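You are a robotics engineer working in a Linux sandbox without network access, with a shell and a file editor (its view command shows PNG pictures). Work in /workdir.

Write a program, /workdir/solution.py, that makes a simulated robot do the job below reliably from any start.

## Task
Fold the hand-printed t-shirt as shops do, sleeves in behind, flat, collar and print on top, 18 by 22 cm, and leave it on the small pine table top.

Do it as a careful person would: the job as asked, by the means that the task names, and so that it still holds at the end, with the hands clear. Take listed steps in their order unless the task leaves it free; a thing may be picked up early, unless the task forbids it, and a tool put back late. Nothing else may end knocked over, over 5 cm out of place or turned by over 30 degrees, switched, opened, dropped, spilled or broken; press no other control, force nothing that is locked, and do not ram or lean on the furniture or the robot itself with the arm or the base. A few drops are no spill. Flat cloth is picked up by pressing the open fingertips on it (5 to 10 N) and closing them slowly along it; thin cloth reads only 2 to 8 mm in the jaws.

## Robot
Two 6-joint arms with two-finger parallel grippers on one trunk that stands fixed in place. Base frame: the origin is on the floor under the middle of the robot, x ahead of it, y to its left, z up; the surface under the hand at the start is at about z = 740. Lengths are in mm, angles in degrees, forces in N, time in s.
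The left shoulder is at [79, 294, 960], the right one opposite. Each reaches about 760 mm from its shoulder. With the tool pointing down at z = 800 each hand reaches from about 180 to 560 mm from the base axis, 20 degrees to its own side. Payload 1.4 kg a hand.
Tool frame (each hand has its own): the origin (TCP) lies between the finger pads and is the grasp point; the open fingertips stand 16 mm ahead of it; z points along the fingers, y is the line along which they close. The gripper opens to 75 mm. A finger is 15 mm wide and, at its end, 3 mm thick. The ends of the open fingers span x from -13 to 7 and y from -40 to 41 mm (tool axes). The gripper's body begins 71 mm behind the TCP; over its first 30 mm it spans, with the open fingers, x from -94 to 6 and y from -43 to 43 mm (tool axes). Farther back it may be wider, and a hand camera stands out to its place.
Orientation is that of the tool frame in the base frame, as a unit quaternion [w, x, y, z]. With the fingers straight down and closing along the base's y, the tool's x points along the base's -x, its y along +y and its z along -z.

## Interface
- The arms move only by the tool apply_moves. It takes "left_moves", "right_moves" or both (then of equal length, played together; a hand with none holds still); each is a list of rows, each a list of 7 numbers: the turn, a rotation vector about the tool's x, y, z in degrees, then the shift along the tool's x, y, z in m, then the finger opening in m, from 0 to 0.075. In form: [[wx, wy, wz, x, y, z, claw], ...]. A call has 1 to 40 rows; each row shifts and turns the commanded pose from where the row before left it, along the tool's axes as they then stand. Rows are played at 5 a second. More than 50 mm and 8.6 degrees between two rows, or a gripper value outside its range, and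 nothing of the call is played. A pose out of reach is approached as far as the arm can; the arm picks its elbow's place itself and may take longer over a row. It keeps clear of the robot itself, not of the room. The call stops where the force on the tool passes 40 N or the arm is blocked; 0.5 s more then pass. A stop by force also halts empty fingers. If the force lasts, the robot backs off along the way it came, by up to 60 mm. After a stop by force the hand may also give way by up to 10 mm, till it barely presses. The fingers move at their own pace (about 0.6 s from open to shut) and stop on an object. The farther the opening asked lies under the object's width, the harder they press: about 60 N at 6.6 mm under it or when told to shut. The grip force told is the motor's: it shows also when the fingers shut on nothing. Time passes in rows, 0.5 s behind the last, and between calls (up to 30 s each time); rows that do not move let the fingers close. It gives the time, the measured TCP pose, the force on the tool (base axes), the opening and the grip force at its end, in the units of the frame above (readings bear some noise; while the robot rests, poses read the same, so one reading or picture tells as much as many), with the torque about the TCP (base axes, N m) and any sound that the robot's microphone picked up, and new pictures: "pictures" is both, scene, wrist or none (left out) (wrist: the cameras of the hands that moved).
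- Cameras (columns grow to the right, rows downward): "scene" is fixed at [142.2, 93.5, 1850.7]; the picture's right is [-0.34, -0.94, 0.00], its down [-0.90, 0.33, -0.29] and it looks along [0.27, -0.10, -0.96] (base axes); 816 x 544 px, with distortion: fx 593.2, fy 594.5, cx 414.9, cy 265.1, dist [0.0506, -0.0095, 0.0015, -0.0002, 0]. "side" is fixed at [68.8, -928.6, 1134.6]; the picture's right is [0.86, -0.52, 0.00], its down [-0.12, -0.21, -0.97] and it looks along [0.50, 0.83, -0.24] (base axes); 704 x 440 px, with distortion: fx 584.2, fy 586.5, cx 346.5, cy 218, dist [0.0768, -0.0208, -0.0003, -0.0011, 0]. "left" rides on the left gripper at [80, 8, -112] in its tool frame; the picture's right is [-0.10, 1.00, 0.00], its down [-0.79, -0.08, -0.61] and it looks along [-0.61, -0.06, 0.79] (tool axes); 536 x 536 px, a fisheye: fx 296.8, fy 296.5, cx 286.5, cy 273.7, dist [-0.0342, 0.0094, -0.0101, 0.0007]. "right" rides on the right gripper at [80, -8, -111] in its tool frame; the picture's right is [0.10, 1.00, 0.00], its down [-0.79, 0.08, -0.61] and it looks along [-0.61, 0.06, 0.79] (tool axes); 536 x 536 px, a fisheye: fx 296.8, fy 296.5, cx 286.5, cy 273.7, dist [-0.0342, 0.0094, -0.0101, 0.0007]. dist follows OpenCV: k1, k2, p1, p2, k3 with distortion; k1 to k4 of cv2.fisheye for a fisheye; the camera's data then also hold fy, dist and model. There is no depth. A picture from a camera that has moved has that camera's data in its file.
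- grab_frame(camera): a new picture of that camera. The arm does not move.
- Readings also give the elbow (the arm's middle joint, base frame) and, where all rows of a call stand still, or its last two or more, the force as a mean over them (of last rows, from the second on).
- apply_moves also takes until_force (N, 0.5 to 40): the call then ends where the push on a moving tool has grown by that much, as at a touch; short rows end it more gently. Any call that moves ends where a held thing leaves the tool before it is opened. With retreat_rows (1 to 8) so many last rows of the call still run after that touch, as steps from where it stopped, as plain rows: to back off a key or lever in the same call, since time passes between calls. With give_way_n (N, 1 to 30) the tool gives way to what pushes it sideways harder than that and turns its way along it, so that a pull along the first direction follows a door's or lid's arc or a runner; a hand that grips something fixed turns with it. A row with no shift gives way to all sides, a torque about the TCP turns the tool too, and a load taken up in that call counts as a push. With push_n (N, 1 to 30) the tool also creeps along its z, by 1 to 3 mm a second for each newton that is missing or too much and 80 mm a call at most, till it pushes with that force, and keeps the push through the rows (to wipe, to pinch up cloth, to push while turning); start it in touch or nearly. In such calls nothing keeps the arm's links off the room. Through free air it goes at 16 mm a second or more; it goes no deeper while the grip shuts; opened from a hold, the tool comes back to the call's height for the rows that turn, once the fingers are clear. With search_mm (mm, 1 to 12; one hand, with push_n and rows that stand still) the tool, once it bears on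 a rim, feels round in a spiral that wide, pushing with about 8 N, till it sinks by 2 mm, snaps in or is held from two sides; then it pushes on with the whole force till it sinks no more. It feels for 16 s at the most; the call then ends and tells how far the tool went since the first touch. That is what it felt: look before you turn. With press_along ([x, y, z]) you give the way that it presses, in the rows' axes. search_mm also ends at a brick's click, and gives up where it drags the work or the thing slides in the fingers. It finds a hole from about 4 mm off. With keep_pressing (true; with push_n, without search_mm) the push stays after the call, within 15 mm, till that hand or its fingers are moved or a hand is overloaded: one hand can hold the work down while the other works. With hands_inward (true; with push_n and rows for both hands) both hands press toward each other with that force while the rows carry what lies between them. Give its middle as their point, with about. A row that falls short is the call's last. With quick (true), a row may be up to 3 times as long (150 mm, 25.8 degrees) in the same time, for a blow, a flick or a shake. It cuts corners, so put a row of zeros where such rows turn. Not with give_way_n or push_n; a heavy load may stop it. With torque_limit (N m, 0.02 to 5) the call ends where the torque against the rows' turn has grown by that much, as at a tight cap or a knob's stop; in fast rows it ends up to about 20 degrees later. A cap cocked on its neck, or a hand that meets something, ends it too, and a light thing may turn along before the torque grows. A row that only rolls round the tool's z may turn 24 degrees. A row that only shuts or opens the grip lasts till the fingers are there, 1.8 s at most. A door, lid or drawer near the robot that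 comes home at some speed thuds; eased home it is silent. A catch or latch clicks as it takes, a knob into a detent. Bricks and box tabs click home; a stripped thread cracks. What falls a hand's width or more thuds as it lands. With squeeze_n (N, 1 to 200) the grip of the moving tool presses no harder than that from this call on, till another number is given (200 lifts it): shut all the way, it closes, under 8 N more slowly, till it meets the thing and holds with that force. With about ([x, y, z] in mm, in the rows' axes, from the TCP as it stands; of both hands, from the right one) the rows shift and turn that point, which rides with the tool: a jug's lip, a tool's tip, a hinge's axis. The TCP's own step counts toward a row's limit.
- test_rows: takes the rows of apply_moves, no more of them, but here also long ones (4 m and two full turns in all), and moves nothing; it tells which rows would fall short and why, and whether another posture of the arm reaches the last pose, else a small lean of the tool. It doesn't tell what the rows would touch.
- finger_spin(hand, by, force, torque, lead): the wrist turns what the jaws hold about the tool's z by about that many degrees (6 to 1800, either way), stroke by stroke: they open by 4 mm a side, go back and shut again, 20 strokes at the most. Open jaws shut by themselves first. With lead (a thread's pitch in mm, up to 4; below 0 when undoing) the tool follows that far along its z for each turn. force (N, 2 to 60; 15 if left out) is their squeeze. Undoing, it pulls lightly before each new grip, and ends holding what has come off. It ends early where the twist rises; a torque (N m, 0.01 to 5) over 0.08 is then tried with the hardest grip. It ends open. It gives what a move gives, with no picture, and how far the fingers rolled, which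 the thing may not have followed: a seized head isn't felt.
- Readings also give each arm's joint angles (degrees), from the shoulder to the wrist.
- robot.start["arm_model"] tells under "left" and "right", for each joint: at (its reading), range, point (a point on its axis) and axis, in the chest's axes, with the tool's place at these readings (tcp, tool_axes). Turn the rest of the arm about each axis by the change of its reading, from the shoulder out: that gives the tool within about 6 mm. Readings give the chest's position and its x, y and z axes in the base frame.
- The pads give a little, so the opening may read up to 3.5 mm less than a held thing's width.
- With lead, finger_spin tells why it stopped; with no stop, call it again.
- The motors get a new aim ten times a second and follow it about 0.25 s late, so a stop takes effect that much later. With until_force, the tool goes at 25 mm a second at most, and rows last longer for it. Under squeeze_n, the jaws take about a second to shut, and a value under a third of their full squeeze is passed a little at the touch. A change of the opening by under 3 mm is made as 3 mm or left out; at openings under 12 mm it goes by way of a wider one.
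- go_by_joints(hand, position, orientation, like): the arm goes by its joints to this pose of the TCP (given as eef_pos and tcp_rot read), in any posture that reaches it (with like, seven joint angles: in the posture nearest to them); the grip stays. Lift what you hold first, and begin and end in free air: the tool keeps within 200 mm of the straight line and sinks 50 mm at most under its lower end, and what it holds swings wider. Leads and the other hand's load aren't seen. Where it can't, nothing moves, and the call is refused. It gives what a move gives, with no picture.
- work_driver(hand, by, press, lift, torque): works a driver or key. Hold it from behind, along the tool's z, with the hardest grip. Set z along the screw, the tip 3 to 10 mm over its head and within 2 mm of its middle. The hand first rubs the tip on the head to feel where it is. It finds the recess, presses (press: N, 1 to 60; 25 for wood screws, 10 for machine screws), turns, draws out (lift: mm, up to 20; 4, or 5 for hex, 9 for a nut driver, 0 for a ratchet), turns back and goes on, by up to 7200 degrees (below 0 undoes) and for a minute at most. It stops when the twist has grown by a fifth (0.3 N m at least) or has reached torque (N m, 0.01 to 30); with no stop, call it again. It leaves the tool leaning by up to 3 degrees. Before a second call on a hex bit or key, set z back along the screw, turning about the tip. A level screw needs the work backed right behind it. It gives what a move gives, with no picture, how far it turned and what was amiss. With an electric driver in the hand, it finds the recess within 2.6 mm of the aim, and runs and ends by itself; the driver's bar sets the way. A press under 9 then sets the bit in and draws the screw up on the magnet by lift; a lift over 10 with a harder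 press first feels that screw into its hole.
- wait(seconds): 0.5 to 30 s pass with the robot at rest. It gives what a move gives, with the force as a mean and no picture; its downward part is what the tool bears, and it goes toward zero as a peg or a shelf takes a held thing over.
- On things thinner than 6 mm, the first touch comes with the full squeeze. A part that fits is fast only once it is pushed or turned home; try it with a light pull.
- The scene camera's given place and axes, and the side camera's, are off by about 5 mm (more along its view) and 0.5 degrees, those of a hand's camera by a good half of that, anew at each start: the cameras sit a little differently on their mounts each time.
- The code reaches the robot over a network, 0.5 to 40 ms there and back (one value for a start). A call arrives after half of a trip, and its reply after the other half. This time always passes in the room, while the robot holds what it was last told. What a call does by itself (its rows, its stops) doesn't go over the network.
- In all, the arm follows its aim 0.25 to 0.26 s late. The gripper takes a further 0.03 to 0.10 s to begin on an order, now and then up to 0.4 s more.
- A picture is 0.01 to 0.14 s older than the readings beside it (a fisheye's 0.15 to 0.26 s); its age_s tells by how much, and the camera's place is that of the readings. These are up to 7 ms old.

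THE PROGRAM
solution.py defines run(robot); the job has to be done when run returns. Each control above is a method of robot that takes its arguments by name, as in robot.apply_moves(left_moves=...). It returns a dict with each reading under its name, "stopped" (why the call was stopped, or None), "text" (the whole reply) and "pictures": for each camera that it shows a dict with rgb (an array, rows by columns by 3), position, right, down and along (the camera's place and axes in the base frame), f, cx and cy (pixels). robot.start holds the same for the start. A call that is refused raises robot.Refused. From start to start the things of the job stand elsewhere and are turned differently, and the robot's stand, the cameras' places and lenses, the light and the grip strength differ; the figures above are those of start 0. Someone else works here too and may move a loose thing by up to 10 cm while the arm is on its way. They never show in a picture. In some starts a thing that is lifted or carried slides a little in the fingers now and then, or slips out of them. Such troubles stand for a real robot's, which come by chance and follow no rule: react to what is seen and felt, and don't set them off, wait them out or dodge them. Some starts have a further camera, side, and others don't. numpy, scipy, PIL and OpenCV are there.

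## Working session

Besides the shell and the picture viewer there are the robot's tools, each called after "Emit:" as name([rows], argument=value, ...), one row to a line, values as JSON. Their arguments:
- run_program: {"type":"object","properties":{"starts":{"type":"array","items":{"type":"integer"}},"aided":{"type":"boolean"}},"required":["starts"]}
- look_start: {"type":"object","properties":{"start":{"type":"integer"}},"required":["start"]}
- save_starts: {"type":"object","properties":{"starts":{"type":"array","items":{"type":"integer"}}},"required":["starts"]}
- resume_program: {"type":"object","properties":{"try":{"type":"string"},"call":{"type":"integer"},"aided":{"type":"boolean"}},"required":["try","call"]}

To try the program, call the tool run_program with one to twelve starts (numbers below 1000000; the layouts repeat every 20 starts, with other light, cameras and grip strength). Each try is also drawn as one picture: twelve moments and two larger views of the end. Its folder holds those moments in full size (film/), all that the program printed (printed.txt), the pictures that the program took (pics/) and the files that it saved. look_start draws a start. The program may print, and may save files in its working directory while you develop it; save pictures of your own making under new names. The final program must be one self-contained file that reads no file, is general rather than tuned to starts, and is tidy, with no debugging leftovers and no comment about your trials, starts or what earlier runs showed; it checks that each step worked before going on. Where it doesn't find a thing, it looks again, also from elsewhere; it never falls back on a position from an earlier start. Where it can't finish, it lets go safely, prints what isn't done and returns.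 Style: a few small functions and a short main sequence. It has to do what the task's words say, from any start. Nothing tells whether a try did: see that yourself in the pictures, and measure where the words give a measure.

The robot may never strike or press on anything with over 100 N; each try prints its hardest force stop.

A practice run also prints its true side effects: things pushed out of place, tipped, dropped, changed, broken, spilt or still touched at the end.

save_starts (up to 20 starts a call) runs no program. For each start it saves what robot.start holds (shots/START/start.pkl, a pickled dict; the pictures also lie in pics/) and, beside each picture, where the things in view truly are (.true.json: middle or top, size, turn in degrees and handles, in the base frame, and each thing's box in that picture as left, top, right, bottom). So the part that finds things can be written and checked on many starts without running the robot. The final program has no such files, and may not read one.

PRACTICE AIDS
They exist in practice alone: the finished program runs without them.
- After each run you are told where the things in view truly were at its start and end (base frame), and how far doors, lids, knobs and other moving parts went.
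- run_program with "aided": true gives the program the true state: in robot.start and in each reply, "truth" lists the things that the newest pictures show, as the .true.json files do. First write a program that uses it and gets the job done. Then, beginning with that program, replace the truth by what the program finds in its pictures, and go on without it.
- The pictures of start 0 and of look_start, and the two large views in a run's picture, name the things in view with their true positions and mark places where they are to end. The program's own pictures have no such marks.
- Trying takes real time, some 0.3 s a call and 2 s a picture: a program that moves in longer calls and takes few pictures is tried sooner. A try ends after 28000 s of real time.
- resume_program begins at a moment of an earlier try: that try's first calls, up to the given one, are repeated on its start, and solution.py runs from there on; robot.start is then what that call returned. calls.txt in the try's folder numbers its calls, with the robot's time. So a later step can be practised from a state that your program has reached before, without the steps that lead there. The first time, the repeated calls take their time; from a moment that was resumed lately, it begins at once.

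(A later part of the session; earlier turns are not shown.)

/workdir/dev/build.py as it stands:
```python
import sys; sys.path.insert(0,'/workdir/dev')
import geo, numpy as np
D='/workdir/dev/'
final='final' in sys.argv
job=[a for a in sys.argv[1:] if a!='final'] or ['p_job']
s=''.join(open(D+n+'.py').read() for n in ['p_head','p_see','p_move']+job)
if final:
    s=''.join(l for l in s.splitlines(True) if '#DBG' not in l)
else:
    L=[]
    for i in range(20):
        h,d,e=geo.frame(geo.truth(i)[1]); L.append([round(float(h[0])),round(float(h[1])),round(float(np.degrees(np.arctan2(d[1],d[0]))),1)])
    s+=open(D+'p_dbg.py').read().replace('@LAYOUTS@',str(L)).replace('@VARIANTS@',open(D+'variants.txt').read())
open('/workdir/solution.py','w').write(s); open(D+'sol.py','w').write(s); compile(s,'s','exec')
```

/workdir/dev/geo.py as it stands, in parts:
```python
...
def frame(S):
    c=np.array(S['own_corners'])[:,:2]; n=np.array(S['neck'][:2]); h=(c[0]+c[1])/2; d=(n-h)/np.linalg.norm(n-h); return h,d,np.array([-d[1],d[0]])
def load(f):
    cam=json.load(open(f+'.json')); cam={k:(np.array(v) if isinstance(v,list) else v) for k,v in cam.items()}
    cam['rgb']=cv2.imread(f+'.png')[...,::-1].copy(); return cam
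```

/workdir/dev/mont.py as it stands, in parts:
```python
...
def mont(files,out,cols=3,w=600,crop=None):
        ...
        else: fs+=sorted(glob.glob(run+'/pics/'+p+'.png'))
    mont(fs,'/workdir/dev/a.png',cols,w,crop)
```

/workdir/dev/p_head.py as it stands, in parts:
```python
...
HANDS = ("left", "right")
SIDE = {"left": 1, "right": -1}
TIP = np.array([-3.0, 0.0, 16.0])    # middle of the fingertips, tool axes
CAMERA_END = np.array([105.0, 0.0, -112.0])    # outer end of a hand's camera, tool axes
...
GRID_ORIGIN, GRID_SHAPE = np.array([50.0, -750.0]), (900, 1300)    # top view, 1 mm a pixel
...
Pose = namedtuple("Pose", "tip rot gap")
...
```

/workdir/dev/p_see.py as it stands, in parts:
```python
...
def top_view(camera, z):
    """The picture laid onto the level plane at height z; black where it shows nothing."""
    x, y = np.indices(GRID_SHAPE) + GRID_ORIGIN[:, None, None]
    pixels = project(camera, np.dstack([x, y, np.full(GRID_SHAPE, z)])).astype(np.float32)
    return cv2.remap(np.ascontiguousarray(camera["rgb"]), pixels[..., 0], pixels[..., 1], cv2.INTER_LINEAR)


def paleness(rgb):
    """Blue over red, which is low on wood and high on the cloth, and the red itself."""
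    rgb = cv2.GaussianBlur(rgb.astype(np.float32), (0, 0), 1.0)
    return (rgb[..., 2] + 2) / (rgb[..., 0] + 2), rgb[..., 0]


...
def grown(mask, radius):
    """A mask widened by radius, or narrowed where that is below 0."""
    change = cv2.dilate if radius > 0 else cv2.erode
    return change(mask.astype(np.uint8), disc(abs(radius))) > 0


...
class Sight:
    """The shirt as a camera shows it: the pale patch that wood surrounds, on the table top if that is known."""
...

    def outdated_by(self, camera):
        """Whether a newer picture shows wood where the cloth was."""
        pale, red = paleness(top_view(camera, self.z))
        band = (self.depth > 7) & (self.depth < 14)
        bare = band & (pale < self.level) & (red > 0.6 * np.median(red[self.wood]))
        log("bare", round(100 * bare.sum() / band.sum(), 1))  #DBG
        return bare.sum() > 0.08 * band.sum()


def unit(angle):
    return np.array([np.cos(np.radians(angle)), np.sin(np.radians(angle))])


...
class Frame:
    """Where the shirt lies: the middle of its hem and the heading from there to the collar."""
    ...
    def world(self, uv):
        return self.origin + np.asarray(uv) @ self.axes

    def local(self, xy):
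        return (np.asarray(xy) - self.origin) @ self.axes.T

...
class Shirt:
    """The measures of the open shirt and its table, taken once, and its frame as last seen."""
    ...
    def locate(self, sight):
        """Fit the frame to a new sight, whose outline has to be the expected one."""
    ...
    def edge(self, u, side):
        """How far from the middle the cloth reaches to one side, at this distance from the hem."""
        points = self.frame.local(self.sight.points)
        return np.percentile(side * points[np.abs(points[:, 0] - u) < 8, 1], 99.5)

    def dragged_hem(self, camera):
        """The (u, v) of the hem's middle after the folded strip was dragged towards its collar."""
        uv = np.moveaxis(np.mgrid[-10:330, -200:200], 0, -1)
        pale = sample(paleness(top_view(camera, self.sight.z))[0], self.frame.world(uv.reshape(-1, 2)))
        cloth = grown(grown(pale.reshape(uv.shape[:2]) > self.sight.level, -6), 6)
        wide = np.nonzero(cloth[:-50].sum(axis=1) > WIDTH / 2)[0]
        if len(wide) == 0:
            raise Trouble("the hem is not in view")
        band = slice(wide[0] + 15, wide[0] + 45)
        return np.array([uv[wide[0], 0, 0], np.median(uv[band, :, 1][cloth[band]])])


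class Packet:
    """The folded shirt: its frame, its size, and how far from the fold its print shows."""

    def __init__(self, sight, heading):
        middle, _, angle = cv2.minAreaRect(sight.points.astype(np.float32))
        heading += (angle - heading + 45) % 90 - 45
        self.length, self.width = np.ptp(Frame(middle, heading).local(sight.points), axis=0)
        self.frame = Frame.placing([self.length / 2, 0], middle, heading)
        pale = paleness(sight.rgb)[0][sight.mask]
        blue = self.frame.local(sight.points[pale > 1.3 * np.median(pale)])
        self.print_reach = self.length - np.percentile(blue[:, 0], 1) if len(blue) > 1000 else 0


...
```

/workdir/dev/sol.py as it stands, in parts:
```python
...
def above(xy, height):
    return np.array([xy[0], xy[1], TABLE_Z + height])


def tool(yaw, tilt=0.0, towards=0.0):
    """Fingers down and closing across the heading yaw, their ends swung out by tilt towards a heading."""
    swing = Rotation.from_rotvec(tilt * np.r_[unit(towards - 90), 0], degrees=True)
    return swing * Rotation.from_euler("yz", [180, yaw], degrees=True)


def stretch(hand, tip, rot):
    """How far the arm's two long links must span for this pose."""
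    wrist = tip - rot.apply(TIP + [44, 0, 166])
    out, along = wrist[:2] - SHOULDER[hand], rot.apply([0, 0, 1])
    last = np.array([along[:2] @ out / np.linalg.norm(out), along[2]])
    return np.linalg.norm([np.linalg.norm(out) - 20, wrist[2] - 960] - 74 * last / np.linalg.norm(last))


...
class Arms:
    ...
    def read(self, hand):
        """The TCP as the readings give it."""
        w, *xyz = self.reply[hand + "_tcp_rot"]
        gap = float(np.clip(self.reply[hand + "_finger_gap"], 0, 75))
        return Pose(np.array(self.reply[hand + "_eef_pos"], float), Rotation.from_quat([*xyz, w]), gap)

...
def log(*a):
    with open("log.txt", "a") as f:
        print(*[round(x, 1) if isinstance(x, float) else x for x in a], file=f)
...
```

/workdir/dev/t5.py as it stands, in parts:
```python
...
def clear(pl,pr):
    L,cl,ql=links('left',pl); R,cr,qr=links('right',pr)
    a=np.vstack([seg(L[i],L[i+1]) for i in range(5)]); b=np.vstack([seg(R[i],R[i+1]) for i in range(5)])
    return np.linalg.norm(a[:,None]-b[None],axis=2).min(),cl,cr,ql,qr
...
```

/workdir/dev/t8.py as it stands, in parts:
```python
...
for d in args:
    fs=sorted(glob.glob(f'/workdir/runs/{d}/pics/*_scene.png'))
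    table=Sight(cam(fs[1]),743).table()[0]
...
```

```bash
cd /workdir; python3 - <<'E'
def sub(f,a,b):
    s=open(f).read(); assert s.count(a)==1,(f,a,s.count(a)); open(f,'w').write(s.replace(a,b))
M='dev/p_move.py'; S='dev/p_see.py'; J='dev/p_job.py'; H='dev/p_head.py'
s=open(S).read(); i=s.index('    def dragged_hem'); j=s.index('class Packet')
s=s[:i]+'''    def dragged_hem(self, camera, expected):
        """The (u, v) of the hem's middle after the folded strip was dragged by about the expected length."""
        cloth, wood = self.sight.cloth_and_wood(camera)
        points = self.frame.local(np.argwhere(grown(cloth, 1) & grown(wood, 1))[::2] + GRID_ORIGIN)
        half = (self.edge(40, 1) + self.edge(40, -1)) / 2
        guess = np.array([expected, (self.edge(expected, 1) - self.edge(expected, -1)) / 2, 0])

        def misses(x, points):
            u, v = Frame(x[:2], x[2]).local(points).T
            return np.minimum(u, half - np.abs(v))

        x, points = guess, points[points[:, 0] < expected + 80]
        for gate in (45, 20, 8):
            near = points[np.abs(misses(x, points)) < gate]
            x = least_squares(lambda y: np.r_[misses(y, near) / 3, (y - guess) / [12, 4, 3]], x, loss="soft_l1").x
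        log("   hemfit", guess, x, len(near))  #DBG
        return x[:2]


'''+s[j:]
i=s.index('    def outdated_by'); j=s.index('def unit(angle)')
s=s[:i]+'''    def cloth_and_wood(self, camera):
        """Where a newer picture plainly shows cloth, and where wood; the arms are neither."""
        pale, red = paleness(top_view(camera, self.z))
        before = self.rgb[..., 0]
        return ((pale >= self.level) & (red > 0.75 * np.median(before[self.mask])),
                (pale < self.level) & (red > 0.6 * np.median(before[self.wood])))

    def outdated_by(self, camera):
        """Whether a newer picture shows wood where the cloth was."""
        _, wood = self.cloth_and_wood(camera)
        log("bare", round(100 * wood[(self.depth > 7) & (self.depth < 14)].mean(), 1))  #DBG
        return wood[(self.depth > 7) & (self.depth < 14)].mean() > 0.08


'''+s[j:]
open(S,'w').write(s)
E
python3 dev/build.py; cat > dev/t12.py <<'E'
import sys; sys.path.insert(0,'/workdir/dev')
import glob,cv2,json,re,numpy as np
from mont import mont
import sol
from sol import *
sol.log=lambda *a: print(*a,end=' ') if 'hemfit' in a[0] else None
sol.log_look=lambda *a:None
def cam(f):
    c=json.load(open(f[:-4]+'.json')); c={k:(np.array(v) if isinstance(v,list) else v) for k,v in c.items()}; c['rgb']=cv2.imread(f)[...,::-1].copy(); return c
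ims=[]
for d in sys.argv[1:]:
    P=f'/workdir/runs/{d}/pics/'
    side=sorted(glob.glob(P+'*_side.png')); sc=sorted(glob.glob(P+'*_scene.png'))
    k=[i for i,f in enumerate(sc) if f>side[1]][0]
    sh=Shirt(Sight(cam(sc[1]),743)); sh.folded_sides=[-1,1]; sh.frame=Frame((0,0),-165); sh.locate(Sight(cam(sc[k-2]),743,sh.table))
    taken=sh.length-30-20-8; top=taken+sh.frame.world([taken,0])[0]-275
    print(d,end=' ')
    h=sh.dragged_hem(cam(sc[k]),top-taken+0.6*230); print(sh.frame.world(h))
    im=top_view(cam(sc[k]),743)[...,::-1].copy(); p=(sh.frame.world(h)-GRID_ORIGIN).round().astype(int); cv2.circle(im,(int(p[1]),int(p[0])),5,(0,0,255),-1)
    im=im[330:560,600:920][::-1,::-1].copy(); cv2.putText(im,d,(4,20),0,.6,(255,0,0),2); ims.append(im)
mont(ims,'/workdir/dev/a.png',6,280)
E
python3 dev/t12.py 016_start{0,1,2,4,6,8,9,11,12,14,16,17} 015_start{13,15,18,19,11,12}
```

```text
016_start0    hemfit [167.5   3.2   0. ] [161.3  16.5   3.1] 326 [529.   16.4]
016_start1    hemfit [165.8   3.3   0. ] [163.5   7.3   2. ] 288 [524.2  25.4]
016_start2    hemfit [205.3   4.4   0. ] [217.8  23.3   0.1] 226 [511.6   8.9]
016_start4    hemfit [173.1   1.5   0. ] [174.6  10.6   0.2] 252 [525.6  27.6]
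016_start6    hemfit [169.6   3.1   0. ] [173.7  18.7   0.9] 225 [525.1  17.7]
016_start8    hemfit [192.5   4.    0. ] [200.9   5.6   3.4] 166 [513.6  32.4]
016_start9    hemfit [167.    3.4   0. ] [172.1  17.5   2.2] 231 [520.9  11.5]
016_start11    hemfit [167.7   2.5   0. ] [165.9  -3.1  -1.9] 236 [531.   41.8]
016_start12    hemfit [162.8   3.7   0. ] [153.4  14.5  -3.1] 123 [533.9  25.1]
016_start14    hemfit [170.    3.1   0. ] [164.1  13.2   0.5] 270 [530.1  20.9]
016_start16    hemfit [162.7   3.    0. ] [160.    9.5   4.9] 287 [522.8  29.2]
016_start17    hemfit [170.3   3.3   0. ] [167.1   3.5  -1.8] 297 [527.1  34.1]
015_start13    hemfit [162.5   2.8   0. ] [153.7  13.5  -2.6] 284 [534.1  28.2]
015_start15    hemfit [165.4   3.    0. ] [158.5  13.5  -2.3] 249 [536.   18.1]
015_start18    hemfit [165.4   2.6   0. ] [163.7  -2.4   0.8] 190 [521.2  33.6]
015_start19    hemfit [167.3   2.3   0. ] [165.9  14.6  -1.6] 313 [527.   21.6]
015_start11    hemfit [162.9   2.3   0. ] [162.9  13.2  -0.6] 299 [530.5  30.2]
015_start12    hemfit [162.9   3.9   0. ] [150.5  10.8  -4.1] 150 [535.5  30.6]
```

View /workdir/dev/a.png

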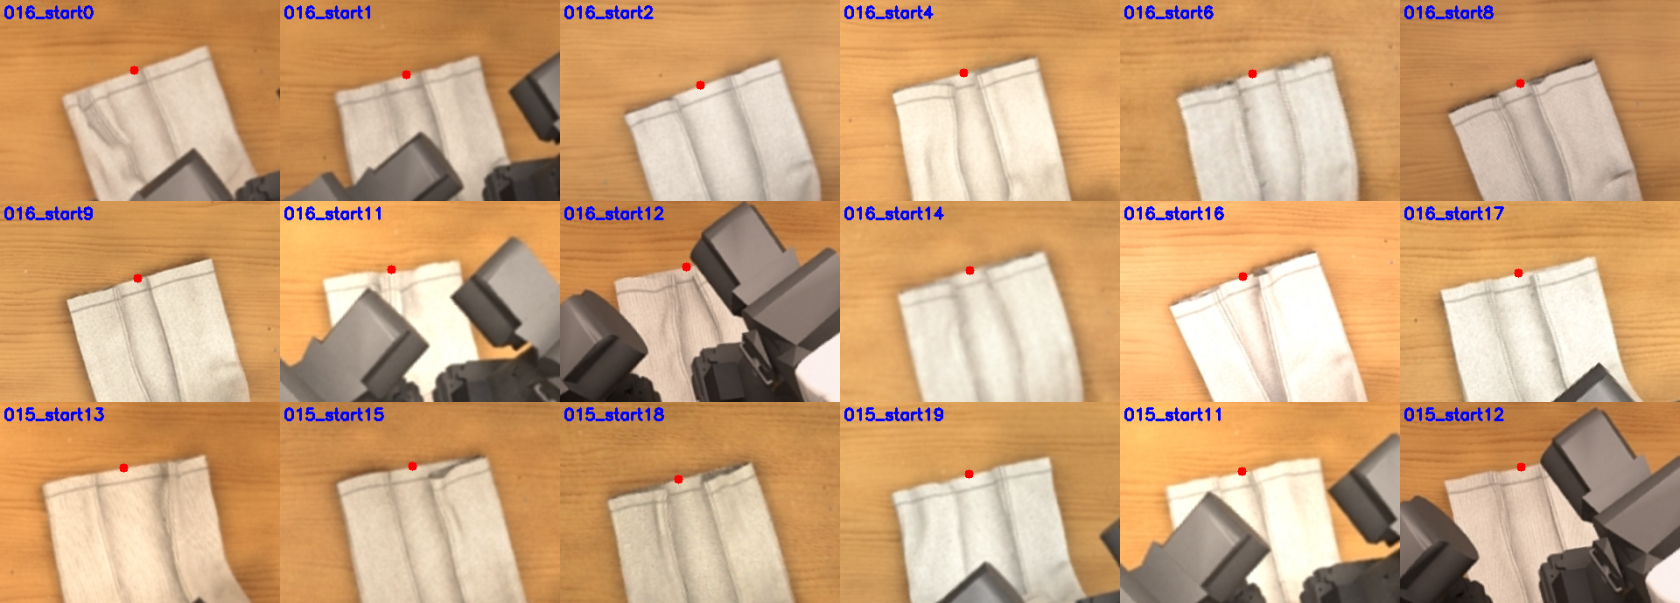

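```bash
cd /workdir; cat > dev/t10.py <<'E'
import sys; sys.path.insert(0,'/workdir/dev')
from t5 import *
for hd,o in ((-163,(530,25)),(-158,(545,40)),(-175,(540,-20))):
  F=Frame(o,hd)
  for lean,al,ar in ((30,55,55),(30,70,40),(32,80,30),(35,70,35)):
    for v in (58,):
      out=[]
      for u in (200,100,-15):
        P={h:Pose(above(F.world([u,-SIDE[h]*v]),30),tool(-62*SIDE[h],lean,hd+180-SIDE[h]*a),0) for h,a in zip(HANDS,(al,ar))}
        c=clear(P['left'],P['right']); out.append('%d%s (%d %d) cam %d'%(c[0],'!' if max(c[1:3])>1 else '',*[stretch(h,P[h].tip,P[h].rot) for h in HANDS],min((P[h].tip+P[h].rot.apply(CAMERA_END-TIP))[2] for h in HANDS)))
      print(hd,lean,al,ar,out)
E
python3 dev/t10.py; grep -h "park failed" -A14 runs/016_start17/log.txt | head -30 | cut -c1-250; grep -h TEXT runs/016_start17/log.txt | cut -c1-250; grep "^calibrate" runs/016_start17/log.txt | tail -2
```

```text
-163 30 55 55 ['133 (275 281) cam 827', '133 (323 379) cam 827', '133 (400 493) cam 827']
-163 30 70 40 ['133 (273 261) cam 827', '133 (329 358) cam 827', '133 (413 471) cam 827']
-163 32 80 30 ['133 (270 245) cam 821', '133 (332 341) cam 821', '133 (420 453) cam 821']
-163 35 70 35 ['134 (251 236) cam 813', '134 (308 333) cam 813', '134 (394 446) cam 813']
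-158 30 55 55 ['133 (291 314) cam 828', '133 (330 413) cam 828', '133! (401 527) cam 828']
-158 30 70 40 ['133 (286 289) cam 826', '133 (334 388) cam 826', '133 (412 502) cam 826']
-158 32 80 30 ['133 (280 270) cam 821', '133 (335 369) cam 821', '133 (417 483) cam 821']
-158 35 70 35 ['134 (264 264) cam 813', '134 (313 363) cam 813', '134 (392 477) cam 813']
-175 30 55 55 ['133 (283 253) cam 826', '133 (354 346) cam 826', '133 (448 456) cam 826']
-175 30 70 40 ['133 (291 242) cam 826', '133 (368 330) cam 826', '133 (466 438) cam 826']
-175 32 80 30 ['133 (296 232) cam 822', '133 (376 318) cam 822', '133 (478 423) cam 822']
-175 35 70 35 ['134 (271 219) cam 812', '134 (349 306) cam 812', '134 (450 413) cam 812']
park failed left None time: 174.9
left_eef_pos: [480.7, 103.0, 862.2]
left_tcp_rot: [0.279, 0.5, 0.818, 0.051]
left_wrist_force: [2.2, 3.9, -1.0]
left_moment: [-0.32, 0.17, 0.19]
left_finger_gap: 0.0
left_grip_force: 40.3
left_joint angles: [29.8, 27.0, 0.0, 103.3, 17.0, 94.7, -34.4]
left_elbow: [181.3, 230.0, 1195.1]
ri
park failed right None time: 174.9
left_eef_pos: [480.7, 103.0, 862.2]
left_tcp_rot: [0.279, 0.5, 0.818, 0.051]
left_wrist_force: [2.2, 3.9, -1.0]
left_moment: [-0.32, 0.17, 0.19]
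left_finger_gap: 0.0
left_grip_force: 40.3
left_joint angles: [29.8, 27.0, 0.0, 103.3, 17.0, 94.7, -34.4]
left_elbow: [181.3, 230.0, 1195.1]
ri
park failed left None time: 174.9
left_eef_pos: [480.7, 103.0, 862.2]
left_tcp_rot: [0.279, 0.5, 0.818, 0.051]
left_wrist_force: [2.2, 3.9, -1.0]
left_moment: [-0.32, 0.17, 0.19]
left_finger_gap: 0.0
left_grip_force: 40.3
left_joint angles: [29.8, 27.0, 0.0, 103.3, 17.0, 94.7, -34.4]
left_elbow: [181.3, 230.0, 1195.1]
ri
   TEXT ['left hand out of reach, approached as far as the arm can: row 2 (row 2: the arm would meet the other arm; short by 11.0 mm and 0.0 degrees)']
   TEXT ['left hand out of reach, approached as far as the arm can: row 1 (row 1: the arm would meet the other arm; short by 10.0 mm and 2.0 degrees)']
calibrate left [-2.9 -2.3 -3.4 -1.8  1.6  2.6] 108
calibrate right [-5.1 -4.7 -2.8  0.8  2.1 -0.7] 118
```

```bash
cd /workdir && ls dev && wc -l dev/p_*.py && cat dev/p_head.py && cat dev/p_move.py
```

```text
a.png
b.png
build.py
dig.sh
e1.py
e2.py
e3.py
e4.py
ends.py
fin.sh
geo.py
kin.py
lg.sh
lib0.py
m0.png
m1.png
mont.py
p_dbg.py
p_head.py
p_job.py
p_move.py
p_see.py
p_slide.py
seq.py
sol.py
t1.py
t10.py
t11.py
t12.py
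t2.py
t3.py
t4.py
t5.py
t6.py
t7.py
t8.py
t9.py
variants.txt
views.py
wfit.py
wfit2.py
x1.py
x2.py
x2r.py
x3.py
x3r.py
   54 dev/p_dbg.py
   61 dev/p_head.py
  264 dev/p_job.py
  207 dev/p_move.py
  314 dev/p_see.py
   54 dev/p_slide.py
  954 total
"""Shop-fold a t-shirt that lies back up on the table.

Lengths are in mm and angles in degrees. Places on the shirt are (u, v): u runs
from the middle of the hem to the collar, v across it to the left.
"""
from collections import namedtuple
from contextlib import suppress

import cv2
import numpy as np
from scipy import ndimage
from scipy.optimize import least_squares
from scipy.spatial.transform import Rotation

WIDTH, LENGTH = 180.0, 220.0    # the size asked for
TABLE_Z = 740.0
HANDS = ("left", "right")
SIDE = {"left": 1, "right": -1}
TIP = np.array([-3.0, 0.0, 16.0])    # middle of the fingertips, tool axes
CAMERA_END = np.array([105.0, 0.0, -112.0])    # outer end of a hand's camera, tool axes
STAND_FRONT, STAND_TOP = 145, 890    # with room to spare
WORK_MIDDLE = np.array([450.0, -70.0])
OVERHANG_X = 220    # cloth is looked for from here on, even if the table begins farther off
SHOULDER = {"left": np.array([60.0, 300.0]), "right": np.array([60.0, -300.0])}
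PARK = np.array([200.0, 520.0, 1000.0])
LOOKOUT = np.array([300.0, 120.0, 1040.0])
MAX_STRETCH, MAX_TILT = 490, 36
STIFFNESS = 0.7    # of an arm, N per mm
FIRST_LEEWAY = np.array([10, 10, 10, 4, 4, 4.0])    # how far a hand may be from its readings: shift, turn
LATER_LEEWAY = np.array([6, 6, 6, 1, 1, 1.0])
GRID_ORIGIN, GRID_SHAPE = np.array([50.0, -750.0]), (900, 1300)    # top view, 1 mm a pixel

SLIDE_FORCE, PINCH_FORCE = 2, 7.5
HEM_U = 30
CREASE_ALLOWANCE = ({"left": 3, "right": 6}, {"left": -12, "right": -6})
SWEEP_HEIGHT = ({"left": 12, "right": 15}, {"left": 12, "right": 19})
TOP_SWEEPS = (34, 28, 22)
PRINT_REACH = 117
RELEASE_GAP, FOLLOW_THROUGH = 24, (-50, 0, -10)
ALWAYS = PAT = False  #DBG
LET_GO_ANGLE = {"left": 140, "right": 160}
SLACK = {"left": 14, "right": 24}
RUN_UP = {"left": 22, "right": 32}
SHOULDER_INSET, SPREAD, FOLD_ALLOWANCE, HALF_ANGLE = 12, 4, 12, 160

Pose = namedtuple("Pose", "tip rot gap")
Place = namedtuple("Place", "middle heading spots swerve lean")
Grip = namedtuple("Grip", "outer inward opening")    # the outer finger's (u, v), the way it closes, and how far


class Trouble(Exception):
    """The job cannot go on."""


class Mishap(Trouble):
    """A step went wrong, but may be tried again."""


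class Slip(Mishap):
    """The cloth has left a hand."""



# ---------------------------------------------------------------- moving

def heading_of(direction):
    return np.degrees(np.arctan2(direction[1], direction[0]))


def above(xy, height):
    return np.array([xy[0], xy[1], TABLE_Z + height])


def tool(yaw, tilt=0.0, towards=0.0):
    """Fingers down and closing across the heading yaw, their ends swung out by tilt towards a heading."""
    swing = Rotation.from_rotvec(tilt * np.r_[unit(towards - 90), 0], degrees=True)
    return swing * Rotation.from_euler("yz", [180, yaw], degrees=True)


def stretch(hand, tip, rot):
    """How far the arm's two long links must span for this pose."""
    wrist = tip - rot.apply(TIP + [44, 0, 166])
    out, along = wrist[:2] - SHOULDER[hand], rot.apply([0, 0, 1])
    last = np.array([along[:2] @ out / np.linalg.norm(out), along[2]])
    return np.linalg.norm([np.linalg.norm(out) - 20, wrist[2] - 960] - 74 * last / np.linalg.norm(last))


def reaching(hand, tip, yaw, gap, least_tilt=0):
    """The most upright pose with this yaw that reaches a point."""
    for tilt in range(least_tilt, MAX_TILT + 1):
        rot = tool(yaw, tilt, heading_of(tip[:2] - SHOULDER[hand]))
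        if stretch(hand, tip, rot) < MAX_STRETCH:
            break
    return Pose(tip, rot, gap)


def pinching(hand, xy, closing):
    """The yaw, and the most upright turn with both fingertips at one height, to close along a heading at a place."""
    outward = heading_of(xy - SHOULDER[hand])
    yaw = outward + (closing - outward) % 180 - 90
    for tilt in range(MAX_TILT + 1):
        if stretch(hand, above(xy, 0), tool(yaw, tilt, yaw)) < MAX_STRETCH + 10:
            return yaw, tool(yaw, tilt, yaw)
    raise Mishap("the cloth is out of reach")


def within_reach(hand, pose):
    """A pose, drawn towards the shoulder as far as the arm's reach demands."""
    back = np.r_[-unit(heading_of(pose.tip[:2] - SHOULDER[hand])), 0]
    return pose._replace(tip=pose.tip + back * max(0, stretch(hand, pose.tip, pose.rot) - MAX_STRETCH))


def near_stand(tcp):
    """Whether the hand's camera would be close to the plate that the arms stand on."""
    x, _, z = tcp.tip + tcp.rot.apply(CAMERA_END)
    return x < STAND_FRONT and z < STAND_TOP


def rows_between(start, end, count):
    """Rows of apply_moves that lead straight from one TCP pose to another."""
    turn = (start.rot.inv() * end.rot).as_rotvec() / count
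    step = (end.tip - start.tip) / count / 1000
    return [[*np.degrees(turn), *(start.rot * Rotation.from_rotvec(k * turn)).inv().apply(step), end.gap / 1000]
            for k in range(count)]


class Arms:
    """Moves the fingertips to poses in the room, allowing for what the readings are off by."""

    def __init__(self, robot):
        self.robot, self.reply = robot, robot.start
        self.aim = {hand: self.read(hand) for hand in HANDS}
        self.error = {hand: np.zeros(6) for hand in HANDS}
        self.leeway = {hand: FIRST_LEEWAY for hand in HANDS}
        self.offsets = {hand: [] for hand in HANDS}
        for hand in HANDS:
            self.find_fingertips(hand)

    def read(self, hand):
        """The TCP as the readings give it."""
        w, *xyz = self.reply[hand + "_tcp_rot"]
        gap = float(np.clip(self.reply[hand + "_finger_gap"], 0, 75))
        return Pose(np.array(self.reply[hand + "_eef_pos"], float), Rotation.from_quat([*xyz, w]), gap)

    def fingertips(self, hand):
        return TIP + np.median(self.offsets[hand] or [np.zeros(3)], axis=0)

    def in_room(self, hand, tcp):
        shift, turn = self.error[hand][:3], Rotation.from_rotvec(self.error[hand][3:], degrees=True)
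        return Pose(tcp.tip + tcp.rot.apply(self.fingertips(hand)) + shift, turn * tcp.rot, tcp.gap)

    def in_readings(self, hand, pose):
        rot = Rotation.from_rotvec(-self.error[hand][3:], degrees=True) * pose.rot
        return Pose(pose.tip - self.error[hand][:3] - rot.apply(self.fingertips(hand)), rot, pose.gap)

    def actual(self, hand):
        return self.in_room(hand, self.read(hand))

    def aimed(self, hand):
        return self.in_room(hand, self.aim[hand])

    def lag(self, hand):
        """How far the fingertips are short of their aim."""
        return self.aimed(hand).tip - self.actual(hand).tip

    def follow(self, paths, step=45, **options):
        """Lead each hand through its list of poses; the lists are of one length."""
        rows = {hand: [] for hand in paths}
        for poses in zip(*paths.values()):
            ends = {hand: self.in_readings(hand, pose) for hand, pose in zip(paths, poses)}
            if any(near_stand(end) for end in ends.values()):
                raise Trouble("a hand would come too near the robot's stand")
            count = 1 + int(max(max(np.linalg.norm(end.tip - self.aim[hand].tip) / step,
                                    np.degrees((self.aim[hand].rot.inv() * end.rot).magnitude()) / 8)
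                                for hand, end in ends.items()))
            for hand, end in ends.items():
                rows[hand] += rows_between(self.aim[hand], end, count)
                self.aim[hand] = end
        if "pictures" in options:
            for hand in paths:
                rows[hand] += rows_between(self.aim[hand], self.aim[hand], 2)
        for first in range(0, len(rows[hand]), 40):
            moves = {hand + "_moves": np.array(rows[hand][first:first + 40]).tolist() for hand in paths}
            self.reply = self.robot.apply_moves(**moves, **options)
            log_call(self, paths, options)  #DBG
            stopped = self.reply["stopped"]
            if stopped or "short" in self.reply["text"]:
                self.aim.update({hand: self.read(hand)._replace(gap=self.aim[hand].gap) for hand in paths})
            if stopped:
                raise (Slip if "left the tool" in stopped else Mishap)(stopped)

    def move(self, poses, **options):
        self.follow({hand: [pose] for hand, pose in poses.items()}, **options)

    def steer(self, paths):
        """Follow paths, leading each hand by as much as it lags now."""
        self.follow({hand: [pose._replace(tip=pose.tip + self.lag(hand)) for pose in poses]
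                     for hand, poses in paths.items()}, step=25)

    def press(self, paths, force, **options):
        """Follow paths while the fingertips bear on the table."""
        down = np.mean([self.aim[hand].rot.inv().apply([0, 0, -1]) for hand in paths], axis=0)
        self.follow(paths, push_n=force, press_along=(down / np.linalg.norm(down)).tolist(), **options)
        for hand in paths:
            aim, along = self.aim[hand], self.aim[hand].rot.apply(down)
            crept = (self.read(hand).tip[2] - force / STIFFNESS - aim.tip[2]) / along[2]
            self.aim[hand] = aim._replace(tip=aim.tip + crept * along)

    def touch(self, force):
        """Let both hands sink till they bear on the cloth."""
        for _ in range(8):
            before = {hand: self.read(hand).tip[2] for hand in HANDS}
            self.press({hand: [self.aimed(hand)] * 3 for hand in HANDS}, force)
            if all(before[hand] - self.read(hand).tip[2] < 1.5 and self.actual(hand).tip[2] < TABLE_Z + 18
                   and self.reply[hand + "_wrist_force"][2] > 0.4 * force for hand in HANDS):
                return
        raise Mishap("the hands did not come to bear on the table")

    def level(self, hand, height):
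        """Take it that the fingertips are now at this height over the table."""
        self.error[hand][2] += TABLE_Z + height - self.actual(hand).tip[2]

    def find_fingertips(self, hand):
        tcp = self.read(hand)
        offset = fingertip_offset(self.reply["pictures"][hand], tcp.tip, tcp.rot, tcp.gap) if tcp.gap > 25 else None
        if offset is not None:
            self.offsets[hand].append(offset)

    def calibrate(self, hand, sight):
        """Find from the hand's newest picture where it truly is."""
        self.find_fingertips(hand)
        camera, tcp = self.reply["pictures"][hand], self.read(hand)
        pivot = tcp.tip + tcp.rot.apply(self.fingertips(hand))
        error, agreeing = match_outline(camera, pivot, sight, self.error[hand], self.leeway[hand])
        log("calibrate", hand, error, agreeing)  #DBG
        if agreeing:
            self.error[hand], self.leeway[hand] = error, LATER_LEEWAY

    def rise(self, height, gap=None):
        """Lift both hands straight up to at least this height over the table."""
        poses = {}
        for hand in HANDS:
            aim, tip = self.aimed(hand), self.actual(hand).tip
            pose = Pose(above(tip, max(height, tip[2] - TABLE_Z)), aim.rot, aim.gap if gap is None else gap)
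            poses[hand] = within_reach(hand, pose)
        self.move(poses, step=25)

    def park(self):
        """Take the hands out of the scene camera's view of the table, the nearer one first."""
        self.rise(115)
        waiting = sorted(HANDS, key=lambda hand: self.read(hand).tip[0])
        for hand in waiting * 3:
            rest = Pose(PARK * [1, SIDE[hand], 1], tool(50 * SIDE[hand]), self.aim[hand].gap)
            if hand in waiting:
                with suppress(self.robot.Refused):
                    self.reply = self.robot.go_by_joints(hand=hand, position=rest.tip.tolist(),
                                                         orientation=np.roll(rest.rot.as_quat(), 1).tolist())
                if np.linalg.norm(self.read(hand).tip - rest.tip) < 40:
                    waiting.remove(hand)
                else:
                    log("park failed", hand, self.reply["stopped"], self.reply["text"][:300])  #DBG
                    rest = self.read(hand)._replace(gap=rest.gap)
                self.aim[hand] = rest
        if waiting:
            raise Trouble("the hands cannot be taken aside")

    def picture(self, camera):
        return self.robot.grab_frame(camera=camera)["pictures"][camera]
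```

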